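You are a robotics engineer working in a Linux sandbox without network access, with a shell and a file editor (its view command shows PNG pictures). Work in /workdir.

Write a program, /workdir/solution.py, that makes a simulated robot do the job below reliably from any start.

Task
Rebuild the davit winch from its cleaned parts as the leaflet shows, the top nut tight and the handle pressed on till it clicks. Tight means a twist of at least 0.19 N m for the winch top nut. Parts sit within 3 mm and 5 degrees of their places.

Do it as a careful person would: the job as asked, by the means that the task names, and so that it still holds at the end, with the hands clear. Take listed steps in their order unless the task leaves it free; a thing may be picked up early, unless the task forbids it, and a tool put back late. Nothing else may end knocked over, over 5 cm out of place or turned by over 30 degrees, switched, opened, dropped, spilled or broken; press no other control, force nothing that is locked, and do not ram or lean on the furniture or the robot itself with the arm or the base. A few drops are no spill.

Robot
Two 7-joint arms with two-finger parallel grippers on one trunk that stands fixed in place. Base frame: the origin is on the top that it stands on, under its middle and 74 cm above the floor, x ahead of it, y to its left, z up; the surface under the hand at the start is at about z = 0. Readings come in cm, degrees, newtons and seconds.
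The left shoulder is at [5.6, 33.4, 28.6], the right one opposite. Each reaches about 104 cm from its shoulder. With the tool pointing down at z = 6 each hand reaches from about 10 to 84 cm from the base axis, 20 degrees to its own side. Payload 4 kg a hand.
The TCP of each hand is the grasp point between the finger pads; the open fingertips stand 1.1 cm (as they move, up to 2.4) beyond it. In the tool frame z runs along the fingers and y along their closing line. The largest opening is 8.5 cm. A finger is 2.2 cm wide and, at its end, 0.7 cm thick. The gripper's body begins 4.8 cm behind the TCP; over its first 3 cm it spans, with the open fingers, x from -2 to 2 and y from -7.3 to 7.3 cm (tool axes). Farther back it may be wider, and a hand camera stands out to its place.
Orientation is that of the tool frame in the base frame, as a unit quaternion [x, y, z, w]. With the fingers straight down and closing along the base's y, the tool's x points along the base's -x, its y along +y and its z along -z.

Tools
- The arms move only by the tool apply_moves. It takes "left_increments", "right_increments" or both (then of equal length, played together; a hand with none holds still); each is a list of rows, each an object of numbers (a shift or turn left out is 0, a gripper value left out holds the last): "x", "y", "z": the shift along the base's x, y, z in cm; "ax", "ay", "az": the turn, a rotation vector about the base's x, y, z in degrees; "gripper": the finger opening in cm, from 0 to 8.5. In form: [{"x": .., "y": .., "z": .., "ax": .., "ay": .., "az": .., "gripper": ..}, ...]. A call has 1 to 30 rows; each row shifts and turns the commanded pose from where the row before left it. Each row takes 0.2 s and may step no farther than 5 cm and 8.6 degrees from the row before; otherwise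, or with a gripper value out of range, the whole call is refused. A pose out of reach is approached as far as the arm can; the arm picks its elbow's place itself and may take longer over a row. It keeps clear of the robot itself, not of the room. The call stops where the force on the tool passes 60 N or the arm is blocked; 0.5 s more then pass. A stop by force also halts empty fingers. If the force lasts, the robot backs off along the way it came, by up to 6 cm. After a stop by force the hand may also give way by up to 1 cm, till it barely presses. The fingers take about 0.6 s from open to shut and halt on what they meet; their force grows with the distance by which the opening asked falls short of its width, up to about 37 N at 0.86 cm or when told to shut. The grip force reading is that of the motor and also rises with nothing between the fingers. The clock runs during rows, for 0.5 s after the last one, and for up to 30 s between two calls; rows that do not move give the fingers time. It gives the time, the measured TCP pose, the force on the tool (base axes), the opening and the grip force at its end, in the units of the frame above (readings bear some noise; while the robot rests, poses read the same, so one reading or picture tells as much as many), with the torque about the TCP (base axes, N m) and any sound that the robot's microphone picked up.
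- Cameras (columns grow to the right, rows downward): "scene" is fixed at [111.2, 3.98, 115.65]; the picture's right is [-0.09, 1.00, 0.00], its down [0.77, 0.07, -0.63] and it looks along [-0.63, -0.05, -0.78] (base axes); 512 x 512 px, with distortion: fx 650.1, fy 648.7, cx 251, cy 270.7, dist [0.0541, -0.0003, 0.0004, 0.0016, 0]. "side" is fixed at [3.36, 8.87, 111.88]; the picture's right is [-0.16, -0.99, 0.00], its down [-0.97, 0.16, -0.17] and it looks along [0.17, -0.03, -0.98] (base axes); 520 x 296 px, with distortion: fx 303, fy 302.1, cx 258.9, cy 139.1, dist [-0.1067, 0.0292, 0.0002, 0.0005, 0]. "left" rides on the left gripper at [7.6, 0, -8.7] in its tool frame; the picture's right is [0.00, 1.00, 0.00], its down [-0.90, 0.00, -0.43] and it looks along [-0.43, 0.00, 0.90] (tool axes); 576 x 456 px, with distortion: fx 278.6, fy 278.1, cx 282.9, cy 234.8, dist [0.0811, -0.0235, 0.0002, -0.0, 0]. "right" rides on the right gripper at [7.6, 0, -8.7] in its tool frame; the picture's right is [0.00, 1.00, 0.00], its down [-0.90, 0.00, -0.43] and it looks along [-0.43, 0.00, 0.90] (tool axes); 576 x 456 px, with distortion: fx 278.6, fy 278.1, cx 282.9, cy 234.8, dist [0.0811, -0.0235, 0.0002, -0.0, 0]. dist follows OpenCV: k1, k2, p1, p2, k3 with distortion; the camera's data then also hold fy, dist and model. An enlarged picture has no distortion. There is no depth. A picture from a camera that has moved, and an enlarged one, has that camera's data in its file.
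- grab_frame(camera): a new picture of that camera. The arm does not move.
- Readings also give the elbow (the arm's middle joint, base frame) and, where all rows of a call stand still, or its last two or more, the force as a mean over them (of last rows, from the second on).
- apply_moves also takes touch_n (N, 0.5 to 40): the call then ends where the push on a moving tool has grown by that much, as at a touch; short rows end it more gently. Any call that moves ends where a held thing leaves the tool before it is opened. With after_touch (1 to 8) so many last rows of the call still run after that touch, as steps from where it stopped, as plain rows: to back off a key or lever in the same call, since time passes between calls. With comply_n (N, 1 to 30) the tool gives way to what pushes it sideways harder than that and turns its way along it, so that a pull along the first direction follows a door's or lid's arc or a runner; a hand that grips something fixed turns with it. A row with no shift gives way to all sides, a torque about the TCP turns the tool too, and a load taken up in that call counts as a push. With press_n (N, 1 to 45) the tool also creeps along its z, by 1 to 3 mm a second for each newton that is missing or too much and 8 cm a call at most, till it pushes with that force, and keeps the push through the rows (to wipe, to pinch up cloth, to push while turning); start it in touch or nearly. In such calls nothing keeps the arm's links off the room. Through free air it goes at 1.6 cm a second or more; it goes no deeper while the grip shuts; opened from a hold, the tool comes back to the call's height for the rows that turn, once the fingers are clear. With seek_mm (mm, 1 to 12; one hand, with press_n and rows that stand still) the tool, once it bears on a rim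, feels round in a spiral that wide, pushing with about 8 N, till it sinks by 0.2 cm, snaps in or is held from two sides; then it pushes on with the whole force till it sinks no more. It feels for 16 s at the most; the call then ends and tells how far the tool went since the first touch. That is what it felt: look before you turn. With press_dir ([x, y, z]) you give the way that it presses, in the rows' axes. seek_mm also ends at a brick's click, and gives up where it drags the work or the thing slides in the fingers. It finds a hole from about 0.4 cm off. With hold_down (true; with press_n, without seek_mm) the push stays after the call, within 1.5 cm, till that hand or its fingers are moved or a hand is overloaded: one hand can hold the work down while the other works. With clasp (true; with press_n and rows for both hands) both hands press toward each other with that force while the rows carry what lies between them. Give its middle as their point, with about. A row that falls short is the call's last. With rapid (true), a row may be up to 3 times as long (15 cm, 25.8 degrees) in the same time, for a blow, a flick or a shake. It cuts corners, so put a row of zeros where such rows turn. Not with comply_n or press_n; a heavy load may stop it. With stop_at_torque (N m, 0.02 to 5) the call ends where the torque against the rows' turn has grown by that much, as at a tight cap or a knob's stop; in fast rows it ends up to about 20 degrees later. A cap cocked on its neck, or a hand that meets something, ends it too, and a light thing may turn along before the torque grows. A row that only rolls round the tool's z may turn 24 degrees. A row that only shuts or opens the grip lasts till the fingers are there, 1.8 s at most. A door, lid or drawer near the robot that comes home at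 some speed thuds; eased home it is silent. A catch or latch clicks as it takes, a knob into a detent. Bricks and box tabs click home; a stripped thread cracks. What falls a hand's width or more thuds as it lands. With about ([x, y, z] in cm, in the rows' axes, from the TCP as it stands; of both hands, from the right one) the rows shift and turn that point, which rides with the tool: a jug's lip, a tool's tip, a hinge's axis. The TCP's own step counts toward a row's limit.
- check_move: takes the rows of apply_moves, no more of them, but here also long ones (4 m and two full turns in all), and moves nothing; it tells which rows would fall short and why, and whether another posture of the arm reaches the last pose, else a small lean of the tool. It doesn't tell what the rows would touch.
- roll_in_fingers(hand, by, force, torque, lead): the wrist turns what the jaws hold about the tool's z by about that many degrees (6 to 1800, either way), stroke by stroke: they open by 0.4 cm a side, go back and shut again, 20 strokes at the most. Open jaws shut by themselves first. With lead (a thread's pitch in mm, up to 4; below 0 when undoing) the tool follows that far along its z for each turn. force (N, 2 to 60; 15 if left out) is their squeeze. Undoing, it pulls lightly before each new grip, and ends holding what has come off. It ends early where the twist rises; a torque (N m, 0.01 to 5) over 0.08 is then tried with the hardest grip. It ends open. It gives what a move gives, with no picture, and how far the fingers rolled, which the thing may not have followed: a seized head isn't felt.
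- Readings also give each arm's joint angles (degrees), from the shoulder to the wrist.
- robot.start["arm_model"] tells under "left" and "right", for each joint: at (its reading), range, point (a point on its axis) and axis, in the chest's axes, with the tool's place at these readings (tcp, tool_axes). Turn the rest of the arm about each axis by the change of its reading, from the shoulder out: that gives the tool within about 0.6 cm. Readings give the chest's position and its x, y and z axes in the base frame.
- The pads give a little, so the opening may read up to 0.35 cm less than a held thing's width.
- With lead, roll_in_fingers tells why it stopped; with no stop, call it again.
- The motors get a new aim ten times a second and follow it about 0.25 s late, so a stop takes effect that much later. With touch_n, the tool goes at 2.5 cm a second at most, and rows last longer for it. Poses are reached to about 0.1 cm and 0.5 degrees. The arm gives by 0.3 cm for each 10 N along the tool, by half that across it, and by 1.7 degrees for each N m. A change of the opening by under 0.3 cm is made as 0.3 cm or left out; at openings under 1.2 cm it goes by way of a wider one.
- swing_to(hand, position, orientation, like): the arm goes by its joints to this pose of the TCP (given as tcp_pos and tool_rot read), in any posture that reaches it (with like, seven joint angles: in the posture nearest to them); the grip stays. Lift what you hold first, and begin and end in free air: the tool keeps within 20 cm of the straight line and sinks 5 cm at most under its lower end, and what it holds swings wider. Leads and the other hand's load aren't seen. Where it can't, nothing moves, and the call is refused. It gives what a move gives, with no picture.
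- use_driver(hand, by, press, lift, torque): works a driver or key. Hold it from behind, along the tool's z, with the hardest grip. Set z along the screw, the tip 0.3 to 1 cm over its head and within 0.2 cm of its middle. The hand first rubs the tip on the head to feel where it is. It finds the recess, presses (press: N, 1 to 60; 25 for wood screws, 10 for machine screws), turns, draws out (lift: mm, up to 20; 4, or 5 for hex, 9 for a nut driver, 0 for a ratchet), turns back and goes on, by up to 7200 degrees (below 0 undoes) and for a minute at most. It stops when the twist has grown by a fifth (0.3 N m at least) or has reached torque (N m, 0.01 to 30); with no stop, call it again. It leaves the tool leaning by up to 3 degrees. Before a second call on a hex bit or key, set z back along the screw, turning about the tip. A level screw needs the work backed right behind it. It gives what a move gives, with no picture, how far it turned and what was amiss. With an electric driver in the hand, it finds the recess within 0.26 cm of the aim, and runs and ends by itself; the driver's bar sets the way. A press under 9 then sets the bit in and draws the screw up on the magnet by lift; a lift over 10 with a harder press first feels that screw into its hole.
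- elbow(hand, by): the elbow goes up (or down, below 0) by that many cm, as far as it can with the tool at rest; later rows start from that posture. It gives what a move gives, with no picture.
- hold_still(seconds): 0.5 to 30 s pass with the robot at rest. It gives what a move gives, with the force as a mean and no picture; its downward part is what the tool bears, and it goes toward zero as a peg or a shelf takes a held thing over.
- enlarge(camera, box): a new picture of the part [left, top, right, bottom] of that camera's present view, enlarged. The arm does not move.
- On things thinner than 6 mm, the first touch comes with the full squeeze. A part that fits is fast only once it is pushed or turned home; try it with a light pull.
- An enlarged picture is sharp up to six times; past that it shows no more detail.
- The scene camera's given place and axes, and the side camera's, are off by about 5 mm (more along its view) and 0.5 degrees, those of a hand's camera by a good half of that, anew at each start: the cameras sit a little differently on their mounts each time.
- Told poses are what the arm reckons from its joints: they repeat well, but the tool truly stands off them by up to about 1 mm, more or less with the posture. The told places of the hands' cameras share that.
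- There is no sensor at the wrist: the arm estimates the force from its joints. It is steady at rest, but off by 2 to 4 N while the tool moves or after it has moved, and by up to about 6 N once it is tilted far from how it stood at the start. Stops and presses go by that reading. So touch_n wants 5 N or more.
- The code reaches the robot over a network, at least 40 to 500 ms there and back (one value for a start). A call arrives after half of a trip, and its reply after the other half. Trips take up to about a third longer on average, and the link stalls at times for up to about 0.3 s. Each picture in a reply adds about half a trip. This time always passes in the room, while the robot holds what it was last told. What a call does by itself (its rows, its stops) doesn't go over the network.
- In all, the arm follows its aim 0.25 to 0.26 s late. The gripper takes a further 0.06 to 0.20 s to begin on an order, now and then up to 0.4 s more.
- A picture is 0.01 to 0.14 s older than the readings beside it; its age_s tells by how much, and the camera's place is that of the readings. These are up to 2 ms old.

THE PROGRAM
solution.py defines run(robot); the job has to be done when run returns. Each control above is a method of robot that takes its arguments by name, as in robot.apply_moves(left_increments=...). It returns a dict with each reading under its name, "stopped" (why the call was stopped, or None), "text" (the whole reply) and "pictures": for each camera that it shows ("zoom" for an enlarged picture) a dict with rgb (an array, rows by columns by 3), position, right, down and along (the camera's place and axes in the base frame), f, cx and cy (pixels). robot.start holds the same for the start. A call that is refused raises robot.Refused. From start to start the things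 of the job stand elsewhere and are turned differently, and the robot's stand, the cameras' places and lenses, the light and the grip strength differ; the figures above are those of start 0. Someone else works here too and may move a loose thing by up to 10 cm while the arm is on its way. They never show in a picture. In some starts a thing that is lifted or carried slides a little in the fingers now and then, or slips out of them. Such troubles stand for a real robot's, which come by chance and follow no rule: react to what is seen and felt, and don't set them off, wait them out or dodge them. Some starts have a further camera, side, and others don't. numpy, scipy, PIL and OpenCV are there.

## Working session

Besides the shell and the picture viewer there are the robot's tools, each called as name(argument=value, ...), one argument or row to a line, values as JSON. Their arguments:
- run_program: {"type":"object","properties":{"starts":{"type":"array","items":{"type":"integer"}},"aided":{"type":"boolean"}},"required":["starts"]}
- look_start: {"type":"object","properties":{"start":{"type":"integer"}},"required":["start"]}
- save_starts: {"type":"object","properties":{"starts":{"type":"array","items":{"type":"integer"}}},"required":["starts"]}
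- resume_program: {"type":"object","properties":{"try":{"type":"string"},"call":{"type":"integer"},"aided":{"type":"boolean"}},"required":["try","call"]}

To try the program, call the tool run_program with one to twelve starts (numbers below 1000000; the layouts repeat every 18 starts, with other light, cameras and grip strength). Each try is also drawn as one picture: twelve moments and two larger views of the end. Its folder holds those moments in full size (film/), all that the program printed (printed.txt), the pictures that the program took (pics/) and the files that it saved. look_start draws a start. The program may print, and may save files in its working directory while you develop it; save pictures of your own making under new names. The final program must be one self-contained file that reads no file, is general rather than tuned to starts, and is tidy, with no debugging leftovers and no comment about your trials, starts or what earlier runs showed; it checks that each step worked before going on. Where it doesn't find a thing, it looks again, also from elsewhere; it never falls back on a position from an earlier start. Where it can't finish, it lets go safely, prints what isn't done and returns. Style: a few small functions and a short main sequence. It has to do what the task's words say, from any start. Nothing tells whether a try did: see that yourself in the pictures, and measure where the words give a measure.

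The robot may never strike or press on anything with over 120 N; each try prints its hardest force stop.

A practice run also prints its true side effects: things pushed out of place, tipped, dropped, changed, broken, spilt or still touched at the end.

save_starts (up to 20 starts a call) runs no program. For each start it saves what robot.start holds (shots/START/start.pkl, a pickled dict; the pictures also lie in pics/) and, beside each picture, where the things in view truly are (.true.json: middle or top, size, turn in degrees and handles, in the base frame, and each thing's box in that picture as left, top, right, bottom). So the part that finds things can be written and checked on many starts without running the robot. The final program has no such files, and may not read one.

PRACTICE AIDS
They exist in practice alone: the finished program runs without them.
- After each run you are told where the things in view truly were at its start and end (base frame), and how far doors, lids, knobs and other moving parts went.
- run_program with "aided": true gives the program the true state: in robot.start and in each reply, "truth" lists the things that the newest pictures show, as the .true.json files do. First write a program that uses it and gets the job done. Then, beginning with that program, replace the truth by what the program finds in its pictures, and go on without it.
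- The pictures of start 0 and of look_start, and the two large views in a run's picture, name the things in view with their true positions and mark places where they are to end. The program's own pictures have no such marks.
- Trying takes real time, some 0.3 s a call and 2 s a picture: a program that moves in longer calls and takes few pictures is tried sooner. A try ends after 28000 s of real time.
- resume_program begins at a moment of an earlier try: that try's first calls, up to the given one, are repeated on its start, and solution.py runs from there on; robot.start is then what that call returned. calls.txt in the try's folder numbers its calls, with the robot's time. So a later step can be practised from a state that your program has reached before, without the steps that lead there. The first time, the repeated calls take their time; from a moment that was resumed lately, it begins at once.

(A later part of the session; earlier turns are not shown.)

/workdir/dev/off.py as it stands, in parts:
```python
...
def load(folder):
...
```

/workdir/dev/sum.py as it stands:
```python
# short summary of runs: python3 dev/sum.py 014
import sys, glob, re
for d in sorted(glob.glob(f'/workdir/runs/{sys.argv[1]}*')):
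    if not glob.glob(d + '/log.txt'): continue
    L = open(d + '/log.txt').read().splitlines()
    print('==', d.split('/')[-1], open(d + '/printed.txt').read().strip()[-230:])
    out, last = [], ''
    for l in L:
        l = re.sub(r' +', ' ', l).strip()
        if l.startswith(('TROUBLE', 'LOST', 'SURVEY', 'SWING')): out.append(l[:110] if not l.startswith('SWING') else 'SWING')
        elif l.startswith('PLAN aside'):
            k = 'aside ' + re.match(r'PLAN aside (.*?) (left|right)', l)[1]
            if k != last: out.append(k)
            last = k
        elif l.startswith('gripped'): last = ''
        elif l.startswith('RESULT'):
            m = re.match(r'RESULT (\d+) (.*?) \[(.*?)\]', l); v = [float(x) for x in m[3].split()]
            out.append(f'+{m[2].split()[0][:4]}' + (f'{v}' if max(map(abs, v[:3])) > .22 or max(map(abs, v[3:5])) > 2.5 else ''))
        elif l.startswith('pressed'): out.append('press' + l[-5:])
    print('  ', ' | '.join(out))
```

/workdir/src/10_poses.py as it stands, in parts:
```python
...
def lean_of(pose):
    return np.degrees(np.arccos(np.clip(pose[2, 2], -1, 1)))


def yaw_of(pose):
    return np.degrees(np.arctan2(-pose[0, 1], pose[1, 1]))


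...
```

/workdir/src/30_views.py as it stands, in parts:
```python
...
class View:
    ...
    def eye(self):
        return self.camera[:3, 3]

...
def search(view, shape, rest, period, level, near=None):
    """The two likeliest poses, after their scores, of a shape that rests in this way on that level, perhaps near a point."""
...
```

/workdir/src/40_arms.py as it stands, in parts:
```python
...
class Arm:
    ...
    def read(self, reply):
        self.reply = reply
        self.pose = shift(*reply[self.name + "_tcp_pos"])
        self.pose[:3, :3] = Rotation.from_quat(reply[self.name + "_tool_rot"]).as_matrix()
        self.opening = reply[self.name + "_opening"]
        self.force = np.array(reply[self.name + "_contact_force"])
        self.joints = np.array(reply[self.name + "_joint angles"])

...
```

run_program(
  starts=[36,37,38,39,40,41,42,43,44],
  aided=true,
)

```text
start 36: the program ran to its end; ended at 1972 s after 764 calls; force stops 0; side effects: none; picture: runs/016_start36/film.png
truly, at the start (base frame, cm): large winch gear middle [25.6, 5.4, 1.9], turned -90.0 degrees; small winch gear middle [35.0, 21.1, 1.9], turned 118.0 degrees; small winch gear middle [15.6, 21.4, 0.7], turned 147.0 degrees; small winch gear middle [22.8, 28.5, 1.9], turned 144.0 degrees; gear carrier middle [44.1, 7.9, 2.2], turned -78.0 degrees; winch pawl middle [45.1, -1.4, 1.9], turned -6.0 degrees; winch pawl middle [30.0, 28.1, 1.7], turned -146.0 degrees; winch pawl middle [23.6, 17.9, 1.9], turned 79.0 degrees; roller bearing middle [46.6, 18.6, 2.5], turned -19.0 degrees; bearing spacer middle [33.3, 27.1, 2.0], turned -143.0 degrees; roller bearing middle [46.5, 25.1, 2.5], turned -15.0 degrees; winch drum middle [43.1, -27.6, 6.4],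 turned -90.0 degrees; winch top plate middle [45.6, -40.6, 2.3], turned -90.0 degrees; winch top nut middle [36.0, -40.6, 1.8], turned 14.0 degrees; winch handle middle [25.6, -31.1, 4.9], turned -90.0 degrees; winch pedestal middle [35.6, -8.6, 9.1], turned -90.0 degrees
truly, at the end (base frame, cm): large winch gear middle [35.6, -8.6, 3.9], turned -135.0 degrees; small winch gear middle [38.8, -8.6, 3.9], turned 139.0 degrees; small winch gear middle [34.0, -5.8, 3.9], turned 65.0 degrees; small winch gear middle [34.0, -11.4, 3.9], turned 123.0 degrees; gear carrier middle [35.6, -8.6, 5.6], turned 30.0 degrees; winch pawl middle [37.1, -11.5, 5.8], turned 30.0 degrees; roller bearing middle [35.6, -8.6, 7.8], turned -15.0 degrees; bearing spacer middle [35.6, -8.6, 9.9], turned -142.0 degrees; roller bearing middle [35.6, -8.6, 12.0], turned -15.0 degrees; winch drum middle [35.6, -8.6, 8.4], turned -89.0 degrees; winch top plate middle [35.6, -8.5, 13.9], turned -90.0 degrees; winch top nut middle [35.6, -8.6, 14.7], turned -40.0 degrees; winch handle middle [35.6, -16.1, 19.2], turned -90.0 degrees
The winch is rebuilt: the top nut is tight and the handle has clicked.

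start 37: the program ran to its end; ended at 874 s after 353 calls; force stops 0; side effects: none; picture: runs/016_start37/film.png
truly, at the start (base frame, cm): large winch gear middle [15.8, 15.0, 0.7], turned -147.0 degrees; small winch gear middle [21.9, 43.8, 1.9], turned -15.0 degrees; small winch gear middle [16.8, 8.5, 0.7], turned -77.0 degrees; small winch gear middle [28.2, 26.5, 1.9], turned -136.0 degrees; gear carrier middle [43.4, 22.9, 2.2], turned -135.0 degrees; winch pawl middle [49.4, 10.0, 1.9], turned 5.0 degrees; winch pawl middle [16.3, 30.6, 0.7], turned 140.0 degrees; winch pawl middle [16.2, 40.2, 0.7], turned 20.0 degrees; roller bearing middle [45.6, 33.4, 2.5], turned -90.0 degrees; bearing spacer middle [39.8, 41.6, 2.0], turned 36.0 degrees; roller bearing middle [46.6, 40.4, 2.5], turned -90.0 degrees; winch drum middle [44.0, -8.4, 6.4], turned -163.0 degrees; winch top plate middle [45.6, -25.6, 2.3], turned -90.0 degrees; winch top nut middle [36.4, -26.6, 1.8], turned 140.0 degrees; winch handle middle [25.6, -16.1, 4.9], turned -90.0 degrees; winch pedestal middle [35.6, 6.4, 9.1], turned -90.0 degrees
truly, at the end (base frame, cm): large winch gear middle [35.6, 6.4, 3.9], turned 152.0 degrees; small winch gear middle [33.9, 9.2, 3.9], turned 177.0 degrees; small winch gear middle [34.0, 3.6, 3.9], turned -79.0 degrees; small winch gear middle [38.8, 6.4, 3.9], turned -111.0 degrees; gear carrier middle [35.5, 6.4, 5.6], turned -90.0 degrees; winch pawl middle [37.3, 9.2, 5.8], turned 151.0 degrees; winch pawl middle [16.3, 30.6, 0.7], turned 140.0 degrees; roller bearing middle [45.6, 33.4, 2.5], turned -90.0 degrees; bearing spacer middle [39.8, 41.6, 2.0], turned 36.0 degrees; roller bearing middle [46.6, 40.4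, 2.5], turned -90.0 degrees; winch drum middle [44.0, -8.4, 6.4], turned -163.0 degrees; winch top plate middle [45.6, -25.6, 2.3], turned -90.0 degrees; winch top nut middle [36.4, -26.6, 1.8], turned 140.0 degrees; winch handle middle [25.6, -16.1, 4.9], turned -90.0 degrees
Stopped: the pawl could not be fitted. Not fitted: pawl, bearing, spacer, bearing, drum, top plate, top nut, handle.

start 38: the program ran to its end; ended at 1980 s after 811 calls; force stops 0; side effects: none; picture: runs/016_start38/film.png
truly, at the start (base frame, cm): large winch gear middle [15.9, -16.4, 0.7], turned 39.0 degrees; small winch gear middle [23.6, 25.5, 1.9], turned 117.0 degrees; small winch gear middle [16.8, 9.0, 0.7], turned -91.0 degrees; small winch gear middle [32.3, 27.9, 1.9], turned 131.0 degrees; gear carrier middle [44.1, 7.9, 2.2], turned -78.0 degrees; winch pawl middle [45.8, -6.6, 1.9], turned -112.0 degrees; winch pawl middle [27.4, 13.1, 1.7], turned 155.0 degrees; winch pawl middle [15.9, 23.3, 0.7], turned 147.0 degrees; roller bearing middle [39.5, 18.9, 2.5], turned -35.0 degrees; bearing spacer middle [48.9, 19.8, 2.0], turned -80.0 degrees; roller bearing middle [41.4, 25.5, 2.5], turned 155.0 degrees; winch drum middle [43.1, -27.6, 6.4], turned -90.0 degrees; winch top plate middle [45.6, -40.6, 2.3], turned -90.0 degrees; winch top nut middle [37.1, -42.4, 1.8], turned -100.0 degrees; winch handle middle [25.6, -31.1, 4.9], turned -90.0 degrees; winch leaflet middle [63.0, -10.0, 13.3], turned -90.0 degrees
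truly, at the end (base frame, cm): small winch gear middle [38.9, -8.6, 3.9], turned 139.0 degrees; small winch gear middle [34.0, -11.4, 3.9], turned -57.0 degrees; small winch gear middle [34.0, -5.8, 3.9], turned 63.0 degrees; gear carrier middle [35.6, -8.6, 5.6], turned -90.0 degrees; winch pawl middle [37.3, -5.8, 5.8], turned 151.0 degrees; winch pawl middle [37.2, -11.5, 5.8], turned 30.0 degrees; roller bearing middle [35.5, -8.6, 12.0], turned -38.0 degrees; bearing spacer middle [35.6, -8.6, 9.9], turned -111.0 degrees; roller bearing middle [35.5, -8.6, 7.8], turned 151.0 degrees; winch drum middle [35.5, -8.6, 8.4], turned -96.0 degrees; winch top plate middle [35.6, -8.6, 13.9], turned -90.0 degrees; winch top nut middle [35.6, -8.6, 14.7], turned -150.0 degrees; winch handle middle [35.6, -16.1, 19.2], turned -90.0 degrees; watermaker pressure knob middle [59.8, -81.0, 39.0], turned to 0.0 degrees (shut 0.0, open 180.0)
truly, parts that move: watermaker pressure knob turns from 0 (shut) to 180 (open) degrees: 0 at the start, 0 to 0 on the way, 0 at the end
The winch is rebuilt: the top nut is tight and the handle has clicked.

start 39: the program ran to its end; ended at 1306 s after 476 calls; force stops 0; side effects: none; picture: runs/016_start39/film.png
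truly, at the start (base frame, cm): large winch gear middle [25.6, 15.4, 1.9], turned -90.0 degrees; small winch gear middle [21.1, 26.9, 1.9], turned -164.0 degrees; small winch gear middle [30.9, 38.2, 1.9], turned -150.0 degrees; small winch gear middle [20.9, 36.2, 1.9], turned 44.0 degrees; gear carrier middle [44.1, 17.9, 2.2], turned -78.0 degrees; winch pawl middle [47.5, 4.8, 1.9], turned 15.0 degrees; winch pawl middle [17.0, 21.4, 0.7], turned -118.0 degrees; winch pawl middle [30.6, 34.6, 1.9], turned -7.0 degrees; roller bearing middle [42.1, 31.4, 2.5], turned 16.0 degrees; bearing spacer middle [48.8, 37.7, 2.0], turned 168.0 degrees; roller bearing middle [42.8, 38.1, 2.5], turned -67.0 degrees; winch drum middle [43.1, -17.6, 6.4], turned -90.0 degrees; winch top plate middle [45.6, -30.6, 2.3], turned -90.0 degrees; winch top nut middle [37.1, -30.6, 1.8], turned -90.0 degrees; winch handle middle [25.6, -21.1, 4.9], turned -90.0 degrees; winch pedestal middle [35.6, 1.4, 9.1], turned -90.0 degrees
truly, at the end (base frame, cm): large winch gear middle [35.5, 1.4, 3.9], turned -149.0 degrees; small winch gear middle [38.8, 1.4, 3.9], turned -153.0 degrees; small winch gear middle [33.9, 4.2, 3.9], turned 64.0 degrees; small winch gear middle [33.9, -1.4, 3.9], turned -56.0 degrees; gear carrier middle [35.5, 1.4, 5.6], turned -90.0 degrees; winch pawl middle [32.2, 1.5, 5.8], turned -89.0 degrees; winch pawl middle [37.1, -1.5, 5.8], turned 31.0 degrees; winch pawl middle [37.3, 4.2, 5.8], turned 150.0 degrees; roller bearing middle [35.5, 1.4, 7.8], turned 16.0 degrees; bearing spacer middle [35.6, 1.4, 9.9], turned 180.0 degrees; roller bearing middle [35.6, 1.4, 12.0], turned -52.0 degrees; winch drum middle [35.5, 1.4, 8.4], turned -90.0 degrees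; winch top plate middle [35.6, 1.4, 13.9], turned -92.0 degrees; winch top nut middle [35.6, 1.4, 14.7], turned -133.0 degrees; winch handle middle [35.5, -6.1, 19.2], turned -91.0 degrees
truly, parts that move: watermaker pressure knob turns from 0 (shut) to 180 (open) degrees: 0 at the start, 0 to 0 on the way, 0 at the end
The winch is rebuilt: the top nut is tight and the handle has clicked.

start 40: the program ran to its end; ended at 1406 s after 489 calls; force stops 0; side effects: none; picture: runs/016_start40/film.png
truly, at the start (base frame, cm): large winch gear middle [25.6, 15.4, 1.9], turned -90.0 degrees; small winch gear middle [16.7, 33.0, 0.7], turned 23.0 degrees; small winch gear middle [25.9, 40.0, 2.2], turned 163.0 degrees; small winch gear middle [31.4, 25.9, 1.9], turned 14.0 degrees; gear carrier middle [44.1, 17.9, 2.2], turned -78.0 degrees; winch pawl middle [49.4, 9.7, 1.9], turned 21.0 degrees; winch pawl middle [20.2, 26.6, 1.9], turned 47.0 degrees; winch pawl middle [15.7, 38.0, 0.5], turned -68.0 degrees; roller bearing middle [47.7, 29.6, 2.5], turned -55.0 degrees; bearing spacer middle [32.8, 35.4, 2.0], turned 9.0 degrees; roller bearing middle [41.6, 39.4, 2.7], turned -149.0 degrees; winch drum middle [44.8, -12.1, 6.4], turned 176.0 degrees; winch top plate middle [45.6, -30.6, 2.3], turned -90.0 degrees; winch top nut middle [35.6, -25.1, 1.8], turned 119.0 degrees; winch handle middle [25.6, -21.1, 4.9], turned -90.0 degrees; winch pedestal middle [35.6, 1.4, 9.1], turned -90.0 degrees
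truly, at the end (base frame, cm): large winch gear middle [35.6, 1.4, 3.9], turned -148.0 degrees; small winch gear middle [34.0, -1.4, 3.9], turned -102.0 degrees; small winch gear middle [34.0, 4.2, 3.9], turned 18.0 degrees; small winch gear middle [38.8, 1.4, 3.9], turned 49.0 degrees; gear carrier middle [35.6, 1.4, 5.6], turned -90.0 degrees; winch pawl middle [37.4, 4.2, 5.8], turned 150.0 degrees; winch pawl middle [32.3, 1.5, 5.8], turned -91.0 degrees; winch pawl middle [15.7, 38.0, 0.5], turned -68.0 degrees; roller bearing middle [47.7, 29.6, 2.5], turned -55.0 degrees; bearing spacer middle [32.8, 35.4, 2.0], turned 9.0 degrees; roller bearing middle [41.6, 39.4, 2.7], turned -149.0 degrees; winch drum middle [44.8, -12.1, 6.4], turned 176.0 degrees; winch top plate middle [45.6, -30.6, 2.3], turned -90.0 degrees; winch top nut middle [35.6, -25.1, 1.8], turned 119.0 degrees; winch handle middle [25.6, -21.1, 4.9], turned -90.0 degrees; watermaker pressure knob middle [59.8, -71.0, 39.0], turned to 0.0 degrees (shut 0.0, open 180.0)
truly, parts that move: watermaker pressure knob turns from 0 (shut) to 180 (open) degrees: 0 at the start, 0 to 0 on the way, 0 at the end
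Stopped: the pawl could not be fitted. Not fitted: pawl, bearing, spacer, bearing, drum, top plate, top nut, handle.

start 41: the program ran to its end; ended at 2329 s after 781 calls; force stops 0; side effects: none; picture: runs/016_start41/film.png
truly, at the start (base frame, cm): large winch gear middle [10.2, -10.0, 0.7], turned 77.0 degrees; small winch gear middle [11.2, 26.0, 0.7], turned -37.0 degrees; small winch gear middle [27.5, 27.0, 1.9], turned 94.0 degrees; small winch gear middle [23.1, 26.8, 1.9], turned -149.0 degrees; gear carrier middle [37.8, 8.0, 2.2], turned 107.0 degrees; winch pawl middle [28.7, 6.2, 1.9], turned -20.0 degrees; winch pawl middle [15.1, 21.0, 1.9], turned -93.0 degrees; winch pawl middle [15.5, 0.2, 1.9], turned -86.0 degrees; roller bearing middle [40.3, 19.5, 2.5], turned -11.0 degrees; bearing spacer middle [33.6, 21.2, 2.0], turned -173.0 degrees; roller bearing middle [50.9, 17.0, 1.3], turned 3.0 degrees; winch drum middle [38.7, -25.7, 6.4], turned -5.0 degrees; winch top plate middle [40.6, -40.6, 2.3], turned -90.0 degrees; winch top nut middle [30.5, -35.6, 1.8], turned -59.0 degrees; winch handle middle [20.6, -31.1, 4.9], turned -90.0 degrees; winch pedestal middle [30.6, -8.6, 9.1], turned -90.0 degrees
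truly, at the end (base frame, cm): large winch gear middle [30.6, -8.7, 3.9], turned -135.0 degrees; small winch gear middle [28.9, -11.4, 3.9], turned -146.0 degrees; small winch gear middle [29.0, -5.8, 3.9], turned -4.0 degrees; small winch gear middle [33.8, -8.6, 3.9], turned -154.0 degrees; gear carrier middle [30.6, -8.6, 5.6], turned -90.0 degrees; winch pawl middle [32.4, -5.8, 5.8], turned 150.0 degrees; roller bearing middle [30.6, -8.6, 7.8], turned -15.0 degrees; bearing spacer middle [30.6, -8.6, 9.9], turned -172.0 degrees; roller bearing middle [30.6, -8.6, 12.0], turned 1.0 degrees; winch drum middle [30.6, -8.5, 8.4], turned -4.0 degrees; winch top plate middle [30.6, -8.6, 13.9], turned -90.0 degrees; winch top nut middle [30.6, -8.6, 14.7], turned -114.0 degrees; winch handle middle [30.6, -16.1, 19.2], turned -90.0 degrees
The winch is rebuilt: the top nut is tight and the handle has clicked.

start 42: the program did not end by itself; ended at 62 s after 24 calls; force stops 0; side effects: none; picture: runs/016_start42/film.png
truly, at the start (base frame, cm): large winch gear middle [16.1, 32.0, 0.7], turned 32.0 degrees; small winch gear middle [21.8, 39.2, 1.9], turned 117.0 degrees; small winch gear middle [31.6, 27.0, 1.9], turned -80.0 degrees; small winch gear middle [27.3, 34.5, 1.9], turned 50.0 degrees; gear carrier middle [41.2, 19.6, 2.2], turned -179.0 degrees; winch pawl middle [46.3, 7.8, 1.9], turned 78.0 degrees; winch pawl middle [16.9, 4.2, 0.7], turned -55.0 degrees; winch pawl middle [33.6, 29.7, 1.9], turned 30.0 degrees; roller bearing middle [55.0, 35.3, 1.3], turned 94.0 degrees; bearing spacer middle [39.3, 38.5, 2.0], turned -46.0 degrees; roller bearing middle [47.8, 39.6, 2.8], turned 140.0 degrees; winch drum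 middle [43.1, -17.6, 6.4], turned -90.0 degrees; winch top plate middle [45.6, -30.6, 2.3], turned -90.0 degrees; winch top nut middle [55.1, -30.7, 0.6], turned 100.0 degrees; winch handle middle [25.6, -21.1, 4.9], turned -90.0 degrees; winch pedestal middle [35.6, 1.4, 9.1], turned -90.0 degrees
truly, at the end (base frame, cm): large winch gear middle [16.1, 32.0, 0.7], turned 32.0 degrees; small winch gear middle [21.8, 39.2, 1.9], turned 117.0 degrees; small winch gear middle [31.6, 27.0, 1.9], turned -80.0 degrees; small winch gear middle [27.3, 34.5, 1.9], turned 50.0 degrees; gear carrier middle [41.2, 19.6, 2.2], turned -179.0 degrees; winch pawl middle [46.3, 7.8, 1.9], turned 78.0 degrees; winch pawl middle [16.9, 4.2, 0.7], turned -55.0 degrees; winch pawl middle [33.6, 29.7, 1.9], turned 30.0 degrees; roller bearing middle [55.0, 35.3, 1.3], turned 94.0 degrees; bearing spacer middle [39.3, 38.5, 2.0], turned -46.0 degrees; roller bearing middle [47.8, 39.6, 2.8], turned 140.0 degrees; winch drum middle [43.1, -17.6, 6.4], turned -90.0 degrees; winch top plate middle [45.6, -30.6, 2.3], turned -90.0 degrees; winch top nut middle [55.1, -30.7, 0.6], turned 100.0 degrees; winch handle middle [25.6, -21.1, 4.9], turned -90.0 degrees; winch pedestal middle [35.6, 1.4, 9.1], turned -90.0 degrees

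start 43: the program ran to its end; ended at 1475 s after 591 calls; force stops 0; side effects: none; picture: runs/016_start43/film.png
truly, at the start (base frame, cm): large winch gear middle [16.1, 30.7, 0.7], turned 65.0 degrees; small winch gear middle [16.8, 10.5, 0.7], turned 5.0 degrees; small winch gear middle [23.9, 37.9, 1.9], turned -124.0 degrees; small winch gear middle [15.8, 25.0, 0.7], turned -151.0 degrees; gear carrier middle [44.1, 17.9, 2.2], turned -78.0 degrees; winch pawl middle [33.7, 16.2, 1.9], turned -20.0 degrees; winch pawl middle [16.1, -1.6, 0.5], turned 78.0 degrees; winch pawl middle [26.6, 38.2, 1.9], turned 149.0 degrees; roller bearing middle [43.0, 28.7, 2.5], turned -27.0 degrees; bearing spacer middle [38.4, 38.4, 2.0], turned -137.0 degrees; roller bearing middle [46.6, 35.4, 2.5], turned -90.0 degrees; winch drum middle [43.1, -17.6, 6.4], turned -90.0 degrees; winch top plate middle [45.6, -30.6, 2.3], turned -90.0 degrees; winch top nut middle [37.0, -26.1, 1.8], turned 31.0 degrees; winch handle middle [25.6, -21.1, 4.9], turned -90.0 degrees; winch leaflet middle [64.2, -3.8, 13.3], turned -89.0 degrees
truly, at the end (base frame, cm): large winch gear middle [35.6, 1.4, 3.9], turned -164.0 degrees; small winch gear middle [38.8, 1.4, 3.9], turned 161.0 degrees; small winch gear middle [34.0, 4.2, 3.9], turned 131.0 degrees; small winch gear middle [34.0, -1.4, 3.9], turned -147.0 degrees; gear carrier middle [35.6, 1.4, 5.6], turned -90.0 degrees; winch pawl middle [32.3, 1.6, 5.8], turned -90.0 degrees; winch pawl middle [37.1, -1.5, 5.8], turned 30.0 degrees; winch pawl middle [37.3, 4.2, 5.8], turned 150.0 degrees; roller bearing middle [35.6, 1.4, 7.8], turned -24.0 degrees; bearing spacer middle [35.6, 1.4,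 9.9], turned -135.0 degrees; roller bearing middle [35.6, 1.4, 12.0], turned -76.0 degrees; winch drum middle [35.6, 1.4, 8.4], turned -91.0 degrees; winch top plate middle [35.6, 1.4, 13.9], turned -90.0 degrees; winch top nut middle [35.6, 1.4, 14.7], turned -18.0 degrees; winch handle middle [35.6, -6.1, 19.2], turned -90.0 degrees
The winch is rebuilt: the top nut is tight and the handle has clicked.

start 44: the program ran to its end; ended at 128 s after 51 calls; force stops 0; side effects: none; picture: runs/016_start44/film.png
truly, at the start (base frame, cm): large winch gear middle [25.6, 15.4, 1.9], turned -90.0 degrees; small winch gear middle [24.3, 29.4, 1.9], turned -108.0 degrees; small winch gear middle [31.3, 26.9, 1.9], turned 121.0 degrees; small winch gear middle [28.4, 33.2, 1.9], turned -67.0 degrees; gear carrier middle [42.4, 16.6, 2.2], turned 83.0 degrees; winch pawl middle [48.7, 6.5, 1.9], turned 102.0 degrees; winch pawl middle [31.5, 37.4, 1.9], turned -152.0 degrees; winch pawl middle [-1.0, 32.5, 0.7], turned 21.0 degrees; roller bearing middle [55.4, 33.6, 1.3], turned -53.0 degrees; bearing spacer middle [42.5, 24.9, 2.0], turned -171.0 degrees; roller bearing middle [42.6, 37.4, 2.5], turned -125.0 degrees; winch drum middle [42.7, -15.8, 6.4], turned 85.0 degrees; winch top plate middle [45.6, -30.6, 2.3], turned -90.0 degrees; winch top nut middle [54.9, -28.9, 0.6], turned -143.0 degrees; winch handle middle [25.6, -21.1, 4.9], turned -90.0 degrees; winch pedestal middle [35.6, 1.4, 9.1], turned -90.0 degrees
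truly, at the end (base frame, cm): large winch gear middle [25.6, 15.4, 1.9], turned -90.0 degrees; small winch gear middle [24.3, 29.4, 1.9], turned -108.0 degrees; small winch gear middle [31.3, 26.9, 1.9], turned 121.0 degrees; small winch gear middle [28.4, 33.2, 1.9], turned -67.0 degrees; gear carrier middle [42.4, 16.6, 2.2], turned 83.0 degrees; winch pawl middle [48.7, 6.5, 1.9], turned 102.0 degrees; winch pawl middle [31.5, 37.4, 1.9], turned -152.0 degrees; winch pawl middle [-1.0, 32.5, 0.7], turned 21.0 degrees; roller bearing middle [55.4, 33.6, 1.3], turned -53.0 degrees; bearing spacer middle [42.5, 24.9, 2.0], turned -171.0 degrees; roller bearing middle [42.6, 37.4, 2.5], turned -125.0 degrees; winch drum middle [42.7, -15.8, 6.4], turned 85.0 degrees; winch top plate middle [45.6, -30.6, 2.3], turned -90.0 degrees; winch top nut middle [54.9, -28.9, 0.6], turned -143.0 degrees; winch handle middle [25.6, -21.1, 4.9], turned -90.0 degrees; watermaker pressure knob middle [59.8, -71.0, 39.0], turned to 0.0 degrees (shut 0.0, open 180.0)
truly, parts that move: watermaker pressure knob turns from 0 (shut) to 180 (open) degrees: 0 at the start, 0 to 0 on the way, 0 at the end
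Stopped: the pedestal was not found. Not fitted: large gear, small gear, small gear, small gear, carrier, pawl, pawl, pawl, bearing, spacer, bearing, drum, top plate, top nut, handle.
```

```bash
cd /workdir; python3 dev/sum.py 016; echo; tail -12 runs/016_start42/printed.txt; ls runs/016_start42; tail -3 runs/016_start42/calls.txt | cut -c1-200; grep -v "^    play" runs/016_start42/log.txt | tail; grep -v "^    play" runs/016_start44/log.txt | tail -32
```

```text
== 016_start36 The winch is rebuilt: the top nut is tight and the handle has clicked.
   SURVEY 15 lacks ['pawl'] call 82 | +larg | +smal | +smal | SWING | TROUBLE the arm does not get there call 176 | +smal | TROUBLE the carrier is not in the fingers call 225 | +carr | +pawl | aside pawl | SWING | +pawl | aside pawl | aside spacer | aside pawl | TROUBLE the pawl is not in the fingers call 415 | TROUBLE the pawl is not in the fingers call 435 | aside pawl | TROUBLE the pawl is not in the fingers call 463 | aside pawl | +pawl | +bear | aside spacer | TROUBLE the spacer is not where it should be call 576 | +spac | +bear | +drum | +top | +top | aside handle | +hand | pressFalse | press True
== 016_start37 Stopped: the pawl could not be fitted. Not fitted: pawl, bearing, spacer, bearing, drum, top plate, top nut, handle.
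   SURVEY 15 lacks ['drum'] call 74 | +larg | +smal | +smal[0.1, -0.26, -0.01, -0.03, 0.05, 159.38] | aside small gear | +smal | +carr | +pawl | aside pawl | SWING | SWING | TROUBLE the arm does not get there call 246 | SWING | TROUBLE the arm does not get there call 250 | +pawl[0.12, -0.23, 0.0, -0.03, 0.03, -0.36] | TROUBLE no pawl is within reach call 296 | TROUBLE no pawl is within reach call 312 | TROUBLE no pawl is within reach call 316 | TROUBLE no pawl is within reach call 320 | TROUBLE no pawl is within reach call 324 | TROUBLE no pawl is within reach call 328 | TROUBLE no pawl is within reach call 332 | TROUBLE no pawl is within reach call 336 | TROUBLE no pawl is within reach call 340 | TROUBLE no pawl is within reach call 344 | TROUBLE no pawl is within reach call 348 | TROUBLE no pawl is within reach call 352
== 016_start38 The winch is rebuilt: the top nut is tight and the handle has clicked.
   SURVEY 15 lacks [] call 73 | SWING | TROUBLE the arm does not get there call 78 | SWING | TROUBLE the arm does not get there call 83 | SWING | TROUBLE the arm does not get there call 88 | aside large gear | SWING | +larg | +smal | SWING | +smal | aside small gear | SWING | SWING | TROUBLE the arm does not get there call 214 | SWING | SWING | TROUBLE the arm does not get there call 240 | SWING | TROUBLE the arm does not get there call 254 | SWING | SWING | SWING | TROUBLE the arm does not get there call 278 | SWING | SWING | TROUBLE the arm does not get there call 309 | +smal | +carr | aside pawl | +pawl | aside pawl | +pawl | aside pawl | SWING | TROUBLE the arm does not get there call 462 | aside pawl | SWING | TROUBLE the arm does not get there call 493 | SWING | TROUBLE the arm does not get there call 500 | SWING | TROUBLE the arm does not get there call 507 | aside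 pawl | TROUBLE the pawl is not in the fingers call 518 | aside pawl | aside pawl | +pawl | +bear | +spac | +bear | TROUBLE the drum is not in the fingers call 690 | +drum | +top | +top | aside handle | +hand | pressFalse | press True
== 016_start39 The winch is rebuilt: the top nut is tight and the handle has clicked.
   SURVEY 15 lacks [] call 79 | +larg | +smal | +smal | +smal | +carr | +pawl | +pawl | aside pawl | +pawl | +bear | +spac | +bear | +drum | +top | +top | +hand | pressFalse | press True
== 016_start40 Stopped: the pawl could not be fitted. Not fitted: pawl, bearing, spacer, bearing, drum, top plate, top nut, handle.
   SURVEY 14 lacks ['pawl', 'bearing', 'drum'] call 82 | +larg | +smal | +smal | aside small gear | +smal | +carr | +pawl | aside pawl | TROUBLE no pawl is within reach call 326 | SWING | +pawl | aside pawl | SWING | SWING | TROUBLE the arm does not get there call 396 | SWING | SWING | TROUBLE the arm does not get there call 406 | SWING | SWING | TROUBLE the arm does not get there call 416 | SWING | SWING | TROUBLE the arm does not get there call 426 | SWING | SWING | TROUBLE the arm does not get there call 436 | SWING | SWING | TROUBLE the arm does not get there call 446 | TROUBLE no pawl is within reach call 446 | TROUBLE no pawl is within reach call 472 | TROUBLE no pawl is within reach call 476 | TROUBLE no pawl is within reach call 480 | TROUBLE no pawl is within reach call 484 | TROUBLE no pawl is within reach call 488
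== 016_start41 The winch is rebuilt: the top nut is tight and the handle has clicked.
   SURVEY 15 lacks ['pawl'] call 76 | SWING | +larg | +smal | SWING | +smal | +smal | +carr | +pawl | aside pawl | SWING | SWING | +pawl | TROUBLE no pawl is within reach call 429 | SWING | TROUBLE no pawl is within reach call 491 | aside pawl | SWING | TROUBLE the arm does not get there call 547 | SWING | TROUBLE the arm does not get there call 554 | SWING | TROUBLE the arm does not get there call 561 | aside pawl | +pawl | +bear | +spac | +bear | +drum | +top | +top | +hand | press True
== 016_start42 
   
== 016_start43 The winch is rebuilt: the top nut is tight and the handle has clicked.
   SURVEY 15 lacks [] call 79 | aside large gear | SWING | TROUBLE the arm does not get there call 83 | SWING | TROUBLE the arm does not get there call 87 | SWING | TROUBLE the arm does not get there call 91 | +larg | +smal | +smal | SWING | SWING | TROUBLE the arm does not get there call 209 | SWING | +smal | +carr | +pawl | TROUBLE the pawl is not in the fingers call 306 | aside pawl | +pawl | aside pawl | aside pawl | +pawl | +bear | +spac | +bear | +drum | +top | +top | +hand | pressFalse | press True
== 016_start44 Stopped: the pedestal was not found. Not fitted: large gear, small gear, small gear, small gear, carrier, pawl, pawl, pawl, bearing, spacer, bearing, drum, top plate, top nut, handle.
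   

calls.txt
film
film.png
log.txt
pics
printed.txt
rec.pkl
solution.py
22 60.8 s apply_moves
23 61.9 s hold_still
24 62.0 s enlarge
pedestal [35.54  1.66  1.05  0.41  0.1   0.43] (0.61 192.34)
pedestal [35.56  1.57  1.01  0.08  0.16  0.44] (0.72 183.46)
pedestal [35.51  1.57  0.97  0.38  0.13  0.34] (0.63 163.85)
pedestal [35.64  1.56  0.98  0.11 -0.24  0.4 ] (0.74 160.44)
calib right [-0.08  0.07 -0.24  0.04  0.2   0.28] [35.59  1.5   1.2   0.    0.    0.19]
pedestal [35.35  1.74  1.02  0.18  0.14 -0.48] (0.63 183.38)
pedestal [35.06  1.25  1.23 -0.22  0.4  -0.46] (0.60 185.28)
pedestal [35.52  1.62  0.07  0.16 -0.4  -0.03] (0.69 193.73)
pedestal [35.65  1.51  1.05 -0.42 -0.36  0.19] (0.30 181.38)
pedestal [35.26  1.54  0.69 -1.18 -0.27 -0.3 ] (0.39 179.87)
pedestal [35.4   1.56  0.03  0.27 -0.24  0.26] (0.74 163.66)
pedestal [35.57  1.47  0.78 -0.56 -0.13  0.03] (0.30 181.62)
pedestal [35.27  1.55  0.58 -0.64  0.   -0.17] (0.39 181.25)
pedestal [35.63  1.65  0.09 -0.11 -0.32 -0.07] (0.71 184.15)
pedestal [35.26  1.49  0.76 -0.66  0.36  0.06] (0.42 181.44)
pedestal [35.45  1.61  1.15  0.33  0.19 -0.06] (0.35 184.42)
pedestal [35.41  1.54  0.87 -0.1   0.21 -0.03] (0.32 184.96)
pedestal [35.41  1.44  0.11  0.39 -0.12 -0.05] (0.70 192.87)
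pedestal [35.58  1.47  0.78 -0.7  -0.02  0.03] (0.30 181.58)
pedestal [35.26  1.48  0.78 -0.65  0.21  0.  ] (0.43 181.34)
pedestal [35.46  1.6   1.16  0.29  0.2  -0.06] (0.34 169.47)
pedestal [35.35  1.54  0.1   0.04 -1.13 -1.36] (0.53 173.93)
pedestal [35.77  1.65  0.02 -0.78 -0.05 -0.11] (0.60 181.90)
```

```bash
cd /workdir && for d in runs/016_start*; do echo $d $(stat -c %y $d/rec.pkl $d/log.txt $d/film.png | cut -c12-19); done; cat runs/016_start42/calls.txt | tail -8; cat runs/016_start42/log.txt | cut -c1-150 | tail -12; free -m; nproc
```

```text
runs/016_start36 11:38:55 11:38:55 00:00:00
runs/016_start37 10:41:20 10:41:20 00:00:00
runs/016_start38 11:39:42 11:39:42 00:00:00
runs/016_start39 11:19:44 11:19:44 00:00:00
runs/016_start40 10:59:10 10:59:10 00:00:00
runs/016_start41 11:50:31 11:50:31 00:00:00
runs/016_start42 10:05:30 10:05:41 00:00:00
runs/016_start43 11:20:30 11:20:30 00:00:00
runs/016_start44 10:07:48 10:07:48 00:00:00
17 51.3 s hold_still
18 51.4 s enlarge
19 55.9 s apply_moves
20 57.0 s hold_still
21 57.0 s enlarge
22 60.8 s apply_moves
23 61.9 s hold_still
24 62.0 s enlarge
    play right 19 {} 26.40 [38.87  1.64 24.22] [ 1.6 -2.7 -2.1] 8.50 None 
    play right 16 {} 31.40 [35.54 -1.58 24.2 ] [ 2.7 -2.  -1. ] 8.50 None 
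pedestal [35.56  1.57  1.01  0.08  0.16  0.44] (0.72 183.46)
pedestal [35.51  1.57  0.97  0.38  0.13  0.34] (0.63 163.85)
pedestal [35.64  1.56  0.98  0.11 -0.24  0.4 ] (0.74 160.44)
calib right [-0.08  0.07 -0.24  0.04  0.2   0.28] [35.59  1.5   1.2   0.    0.    0.19]
    play right 23 {} 44.40 [ 20.06 -78.    36.03] [ 1.7 -2.4 -1.4] 8.50 None 
    play left 26 {} 50.20 [35.57  7.72 23.53] [-0.2  0.4  0.3] 8.50 None 
    play left 19 {} 55.90 [38.85  1.55 24.44] [-1.3  0.6  0. ] 8.50 None 
    play left 16 {} 60.80 [35.62  4.76 24.35] [-0.1  1.  -0.6] 8.50 None 
pedestal [35.35  1.74  1.02  0.18  0.14 -0.48] (0.63 183.38)
pedestal [35.06  1.25  1.23 -0.22  0.4  -0.46] (0.60 185.28)
               total        used        free      shared  buff/cache   available
Mem:            3984         301        3766          13          81        3683
Swap:              0           0           0
2
```

```bash
cd /workdir && dmesg 2>/dev/null | tail -3; cat > tmp/v2.py <<'E'
import sys,pickle,collections
def pickles(path):
    with open(path,'rb') as f:
        while True:
            try: yield pickle.load(f)
            except EOFError: return
for r in sys.argv[1:]:
    L=[l.split() for l in open(f'/workdir/runs/{r}/calls.txt') if l[0].isdigit()]
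    C=list(pickles(f'/workdir/runs/{r}/rec.pkl'))[1:]
    tot=collections.Counter(); cnt=collections.Counter(); prev=0; pn='start'
    for l,(name,kw,o) in zip(L,C):
        t=float(l[1]); rows=max(len(kw.get('left_increments',[])),len(kw.get('right_increments',[])))
        move=rows*0.2+0.5 if name=='apply_moves' else 0
        key=(pn,name,'touch' if 'touch_n' in kw else '')
        tot[key]+=t-prev-move; tot['rows']+=move; cnt[key]+=1; prev=t; pn=name
    print(r,prev)
    for k,v in tot.most_common(9): print('  ',k,round(v),cnt[k])
E
python3 tmp/v2.py 016_start39 016_start41; head -3 runs/016_start39/calls.txt
```

```text
016_start39 1305.6
   rows 517 0
   ('enlarge', 'enlarge', '') 160 37
   ('enlarge', 'apply_moves', '') 134 43
   ('roll_in_fingers', 'roll_in_fingers', '') 128 2
   ('apply_moves', 'apply_moves', '') 97 176
   ('enlarge', 'apply_moves', 'touch') 78 16
   ('apply_moves', 'roll_in_fingers', '') 66 1
   ('apply_moves', 'hold_still', '') 37 27
   ('apply_moves', 'apply_moves', 'touch') 22 49
016_start41 2329.0
   ('enlarge', 'enlarge', '') 859 146
   rows 795 0
   ('hold_still', 'enlarge', '') 214 78
   ('apply_moves', 'enlarge', '') 125 19
   ('roll_in_fingers', 'roll_in_fingers', '') 67 2
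   ('apply_moves', 'roll_in_fingers', '') 60 1
   ('apply_moves', 'check_move', '') 56 42
   ('apply_moves', 'apply_moves', 'touch') 51 52
   ('apply_moves', 'apply_moves', '') 38 218
1 6.9 s apply_moves
2 9.0 s apply_moves
3 15.7 s apply_moves
```

```bash
cd /workdir && cat > tmp/v3.py <<'E'
import sys,pickle,collections,re,glob
def pickles(path):
    with open(path,'rb') as f:
        while True:
            try: yield pickle.load(f)
            except EOFError: return
cnt=collections.Counter(); ex={}
for d in sorted(glob.glob(f'/workdir/runs/{sys.argv[1]}*')):
    for n,(name,kw,o) in enumerate(pickles(d+'/rec.pkl')):
        t=o.get('text') or o.get('refused') or ''
        if name=='check_move' and 'fall short' not in t: continue
        for l in t.split('\n'):
            if re.search('short|refus|no way|meet|blocked',l) :
                k=(name,re.sub(r'-?\d+(\.\d+)?','#',l)[:260]); cnt[k]+=1; ex.setdefault(k,[]).append(f"{d[-2:]}:{n}")
for k,v in cnt.most_common(25): print(v,k,ex[k][:5])
E
python3 tmp/v3.py 016
```

```text
32 ('swing_to', 'it found no way there; nothing moved') ['37:240', '38:206', '38:212', '38:234', '38:236']
29 ('apply_moves', 'right hand out of reach, approached as far as the arm can: row # (row #: the arm would meet the other arm; short by # cm and # degrees)') ['37:238', '37:243', '37:246', '37:247', '37:250']
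19 ('apply_moves', 'right hand out of reach, approached as far as the arm can: row # (row #: joint #, # at its end (# is at the shoulder); short by # cm and # degrees)') ['38:75', '38:76', '38:92', '38:204', '38:205']
10 ('apply_moves', "right hand out of reach, approached as far as the arm can: row # (row #: the arm would meet the robot's body; short by # cm and # degrees)") ['38:78', '38:80', '38:83', '38:85', '38:88']
7 ('check_move', 'right hand would fall short: row # (row #: the arm would meet the other arm; short by # cm and # degrees; no clear posture reaches the last pose from here; it does with the tool turned by [#, #, #] degrees about the base axes)') ['38:489', '38:493', '38:496', '38:500', '38:503']
5 ('apply_moves', 'left hand out of reach, approached as far as the arm can: row # (row #: joint # at its end (# is at the shoulder); short by # cm and # degrees)') ['36:365', '40:340', '41:474', '43:201', '43:206']
5 ('check_move', 'right hand would fall short: row # (row #: the arm would meet the other arm; short by # cm and # degrees; another posture of the arm reaches the last pose)') ['41:543', '41:547', '41:550', '41:557', '41:561']
4 ('apply_moves', 'left hand out of reach, approached as far as the arm can: row # (row #: the arm would meet the other arm; short by # cm and # degrees)') ['36:173', '36:176', '38:300', '38:305']
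2 ('apply_moves', "left hand out of reach, approached as far as the arm can: row # (row #: the arm would meet the robot's body; short by # cm and # degrees)") ['41:78', '43:229']
1 ('apply_moves', 'left hand out of reach, approached as far as the arm can: row # (row #: joint #, # at its end (# is at the shoulder); short by # cm and # degrees)') ['41:331']
```

```bash
cd /workdir && cat > tmp/v4.py <<'E'
# fall-shorts with the state: run calls...
import sys,pickle,re,numpy as np
exec(open('/workdir/src/10_poses.py').read()); np.set_printoptions(precision=0,suppress=True,linewidth=200)
def pickles(path):
    with open(path,'rb') as f:
        while True:
            try: yield pickle.load(f)
            except EOFError: return
r=sys.argv[1]; C=list(pickles(f'/workdir/runs/{r}/rec.pkl'))
for a in sys.argv[2:]:
    lo,hi=(list(map(int,a.split('-')))*2)[:2]
    for n in range(lo,hi+1):
        name,kw,o=C[n]; t=o.get('text') or o.get('refused') or ''
        h=kw.get('hand') or kw.get('camera') or ('left' if 'left_increments' in kw else 'right')
        why=' '.join(re.findall(r'\(row \d+: (.*?)\)\s*$',t,re.M))[:110] or o.get('refused','')
        s=''
        if h+'_tcp_pos' in o:
            P=np.eye(4); P[:3,:3]=Rotation.from_quat(o[h+'_tool_rot']).as_matrix(); p=np.array(o[h+'_tcp_pos'])
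            s=f"{p} yaw {yaw_of(P):.0f} tilt {180-lean_of(P):.0f} wrist {p-31*P[:3,2]} elbow {np.array(o[h+'_elbow'])} j {np.array(o[h+'_joint angles'])}"
        if name=='swing_to': s+=f" -> {np.array(kw['position'])} like {np.array(kw['like'])}"
        print(n,name[:5],h,s,why)
E
python3 tmp/v4.py 016_start37 236-250; grep -E "^(PLAN|SWING|UNW|TROUB)" runs/016_start37/log.txt | sed 's/  */ /g' | cut -c1-170 | tail -24 | head -14
```

```text
236 apply left [20. 78. 36.] yaw 180 tilt 0 wrist [20. 78. 67.] elbow [20. 47. 66.] j [-43.  26.  51.  71. -20.  92.  90.] 
237 apply left [20. 78. 36.] yaw 180 tilt 0 wrist [20. 78. 67.] elbow [20. 47. 66.] j [-43.  26.  51.  71. -20.  92.  91.] 
238 apply right [16. 31. 22.] yaw -165 tilt 10 wrist [21. 32. 52.] elbow [ 7.  5. 47.] j [ -94.  -63. -120.   29.  -58.  107.  -48.] the arm would meet the other arm; short by 4.2 cm and 0.0 degrees
239 apply right [16. 31. 28.] yaw -165 tilt 10 wrist [22. 32. 59.] elbow [13.  4. 47.] j [-103.  -64. -124.    6.  -63.  118.  -61.] 
240 swing right  -> [16. 31. 28.] like [ 77.  61.  -0.  46.  -9.  78. -59.] it found no way there; nothing moved
241 apply right [ 35. -16.  50.] yaw -165 tilt 0 wrist [ 35. -16.  81.] elbow [  6. -20.  69.] j [-97. -17. -97.  64. -18. 113.   8.] 
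242 swing right [ 35. -16.  50.] yaw -150 tilt 0 wrist [ 35. -16.  81.] elbow [ 10. -32.  70.] j [ 29.   5.  -1.  65.   0. 109.  -0.] -> [ 35. -16.  50.] like [ 30.   5.  -0.  65.   0. 109.  -0.] 
243 apply right [16. 31. 22.] yaw -165 tilt 10 wrist [21. 32. 52.] elbow [16.  1. 51.] j [ 74.  58. -10.  29.  -0.  97. -65.] the arm would meet the other arm; short by 4.2 cm and 0.0 degrees
244 apply right [16. 31. 28.] yaw -165 tilt 10 wrist [21. 32. 58.] elbow [16.  3. 48.] j [ 76.  63. -10.   8.  -1. 114. -66.] 
245 swing right [16. 31. 28.] yaw -165 tilt 10 wrist [22. 32. 59.] elbow [15.  3. 48.] j [ 78.  62.  15.   8. -24. 114. -64.] -> [16. 31. 28.] like [ 77.  61.  -0.  46.  -9.  78. -59.] 
246 apply right [16. 31. 22.] yaw -165 tilt 10 wrist [22. 32. 52.] elbow [12.  2. 51.] j [ 81.  58.  18.  31. -24.  98. -58.] the arm would meet the other arm; short by 1.4 cm and 0.0 degrees
247 apply right [16. 31. 22.] yaw 157 tilt 10 wrist [21. 29. 53.] elbow [10. -1. 55.] j [ 84.  50.  24.  47. -28.  86. -90.] the arm would meet the other arm; short by 0.0 cm and 7.0 degrees
248 apply right [16. 31. 28.] yaw 157 tilt 10 wrist [21. 29. 59.] elbow [11. -1. 55.] j [ 83.  50.  23.  36. -28.  96. -93.] 
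249 swing right [16. 31. 28.] yaw 150 tilt 10 wrist [21. 28. 58.] elbow [16. -3. 57.] j [  73.   48.  -11.   39.   -1.   90. -110.] -> [16. 31. 28.] like [  76.   54.   -0.   61.  -11.   62. -101.] 
250 apply right [16. 30. 22.] yaw 150 tilt 10 wrist [21. 28. 53.] elbow [16. -3. 56.] j [  72.   49.  -11.   48.   -1.   80. -109.] the arm would meet the other arm; short by 1.8 cm and 0.0 degrees
PLAN direct carrier left 4.22 [43.04 22.92 2.12] tilt 45 w 3.52 yaw 14 59 [36.01 7.49 7.64] call 186 t 455.90
PLAN direct pawl left 3.60 [49.3 10.01 1.9 ] tilt 38 w 2.45 yaw -87 60 [37.47 9.84 7.87] call 210 t 499.70
PLAN aside pawl right 3.78 [16.08 30.7 0.7 ] tilt 10 w 2.26 yaw -165 134 [27.83 30.44 4.34] call 235 t 424.20
SWING right [16.29 30.79 9.14] [ -93.5 -63.1 -120.5 28.9 -58.5 107. -48.3] [ 76.63 61.3 -0. 45.69 -8.99 77.94 -59.37]
UNWIND right [ 29.3 5.4 -1. 65.2 0. 109.4 -0.2]
SWING right [16.29 30.79 9.14] [ 74.2 58.3 -10.3 29.3 -0.4 97.1 -64.8] [ 76.63 61.3 -0. 45.69 -8.99 77.94 -59.37]
TROUBLE the arm does not get there call 246
PLAN aside pawl right 3.42 [16.08 30.7 0.7 ] tilt 10 w 1.22 yaw 150 149 [27.72 30.43 4.36] call 246 t 584.20
SWING right [16.15 30.55 9.16] [ 84.5 50.5 23.5 46.7 -27.9 85.6 -89.5] [ 76.31 54.39 -0. 60.97 -10.86 62.24 -101.45]
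TROUBLE the arm does not get there call 250
PLAN aside pawl left 5.36 [16.02 40.31 0.7 ] tilt 35 w 1.17 yaw 15 44 [28.25 39.04 3.97] call 250 t 557.40
PLAN direct pawl right 3.84 [27.77 38.56 1.89] tilt 45 w 2.45 yaw -40 180 [31.23 6.61 7.78] call 271 t 614.30
TROUBLE no pawl is within reach call 296
TROUBLE no pawl is within reach call 312
```

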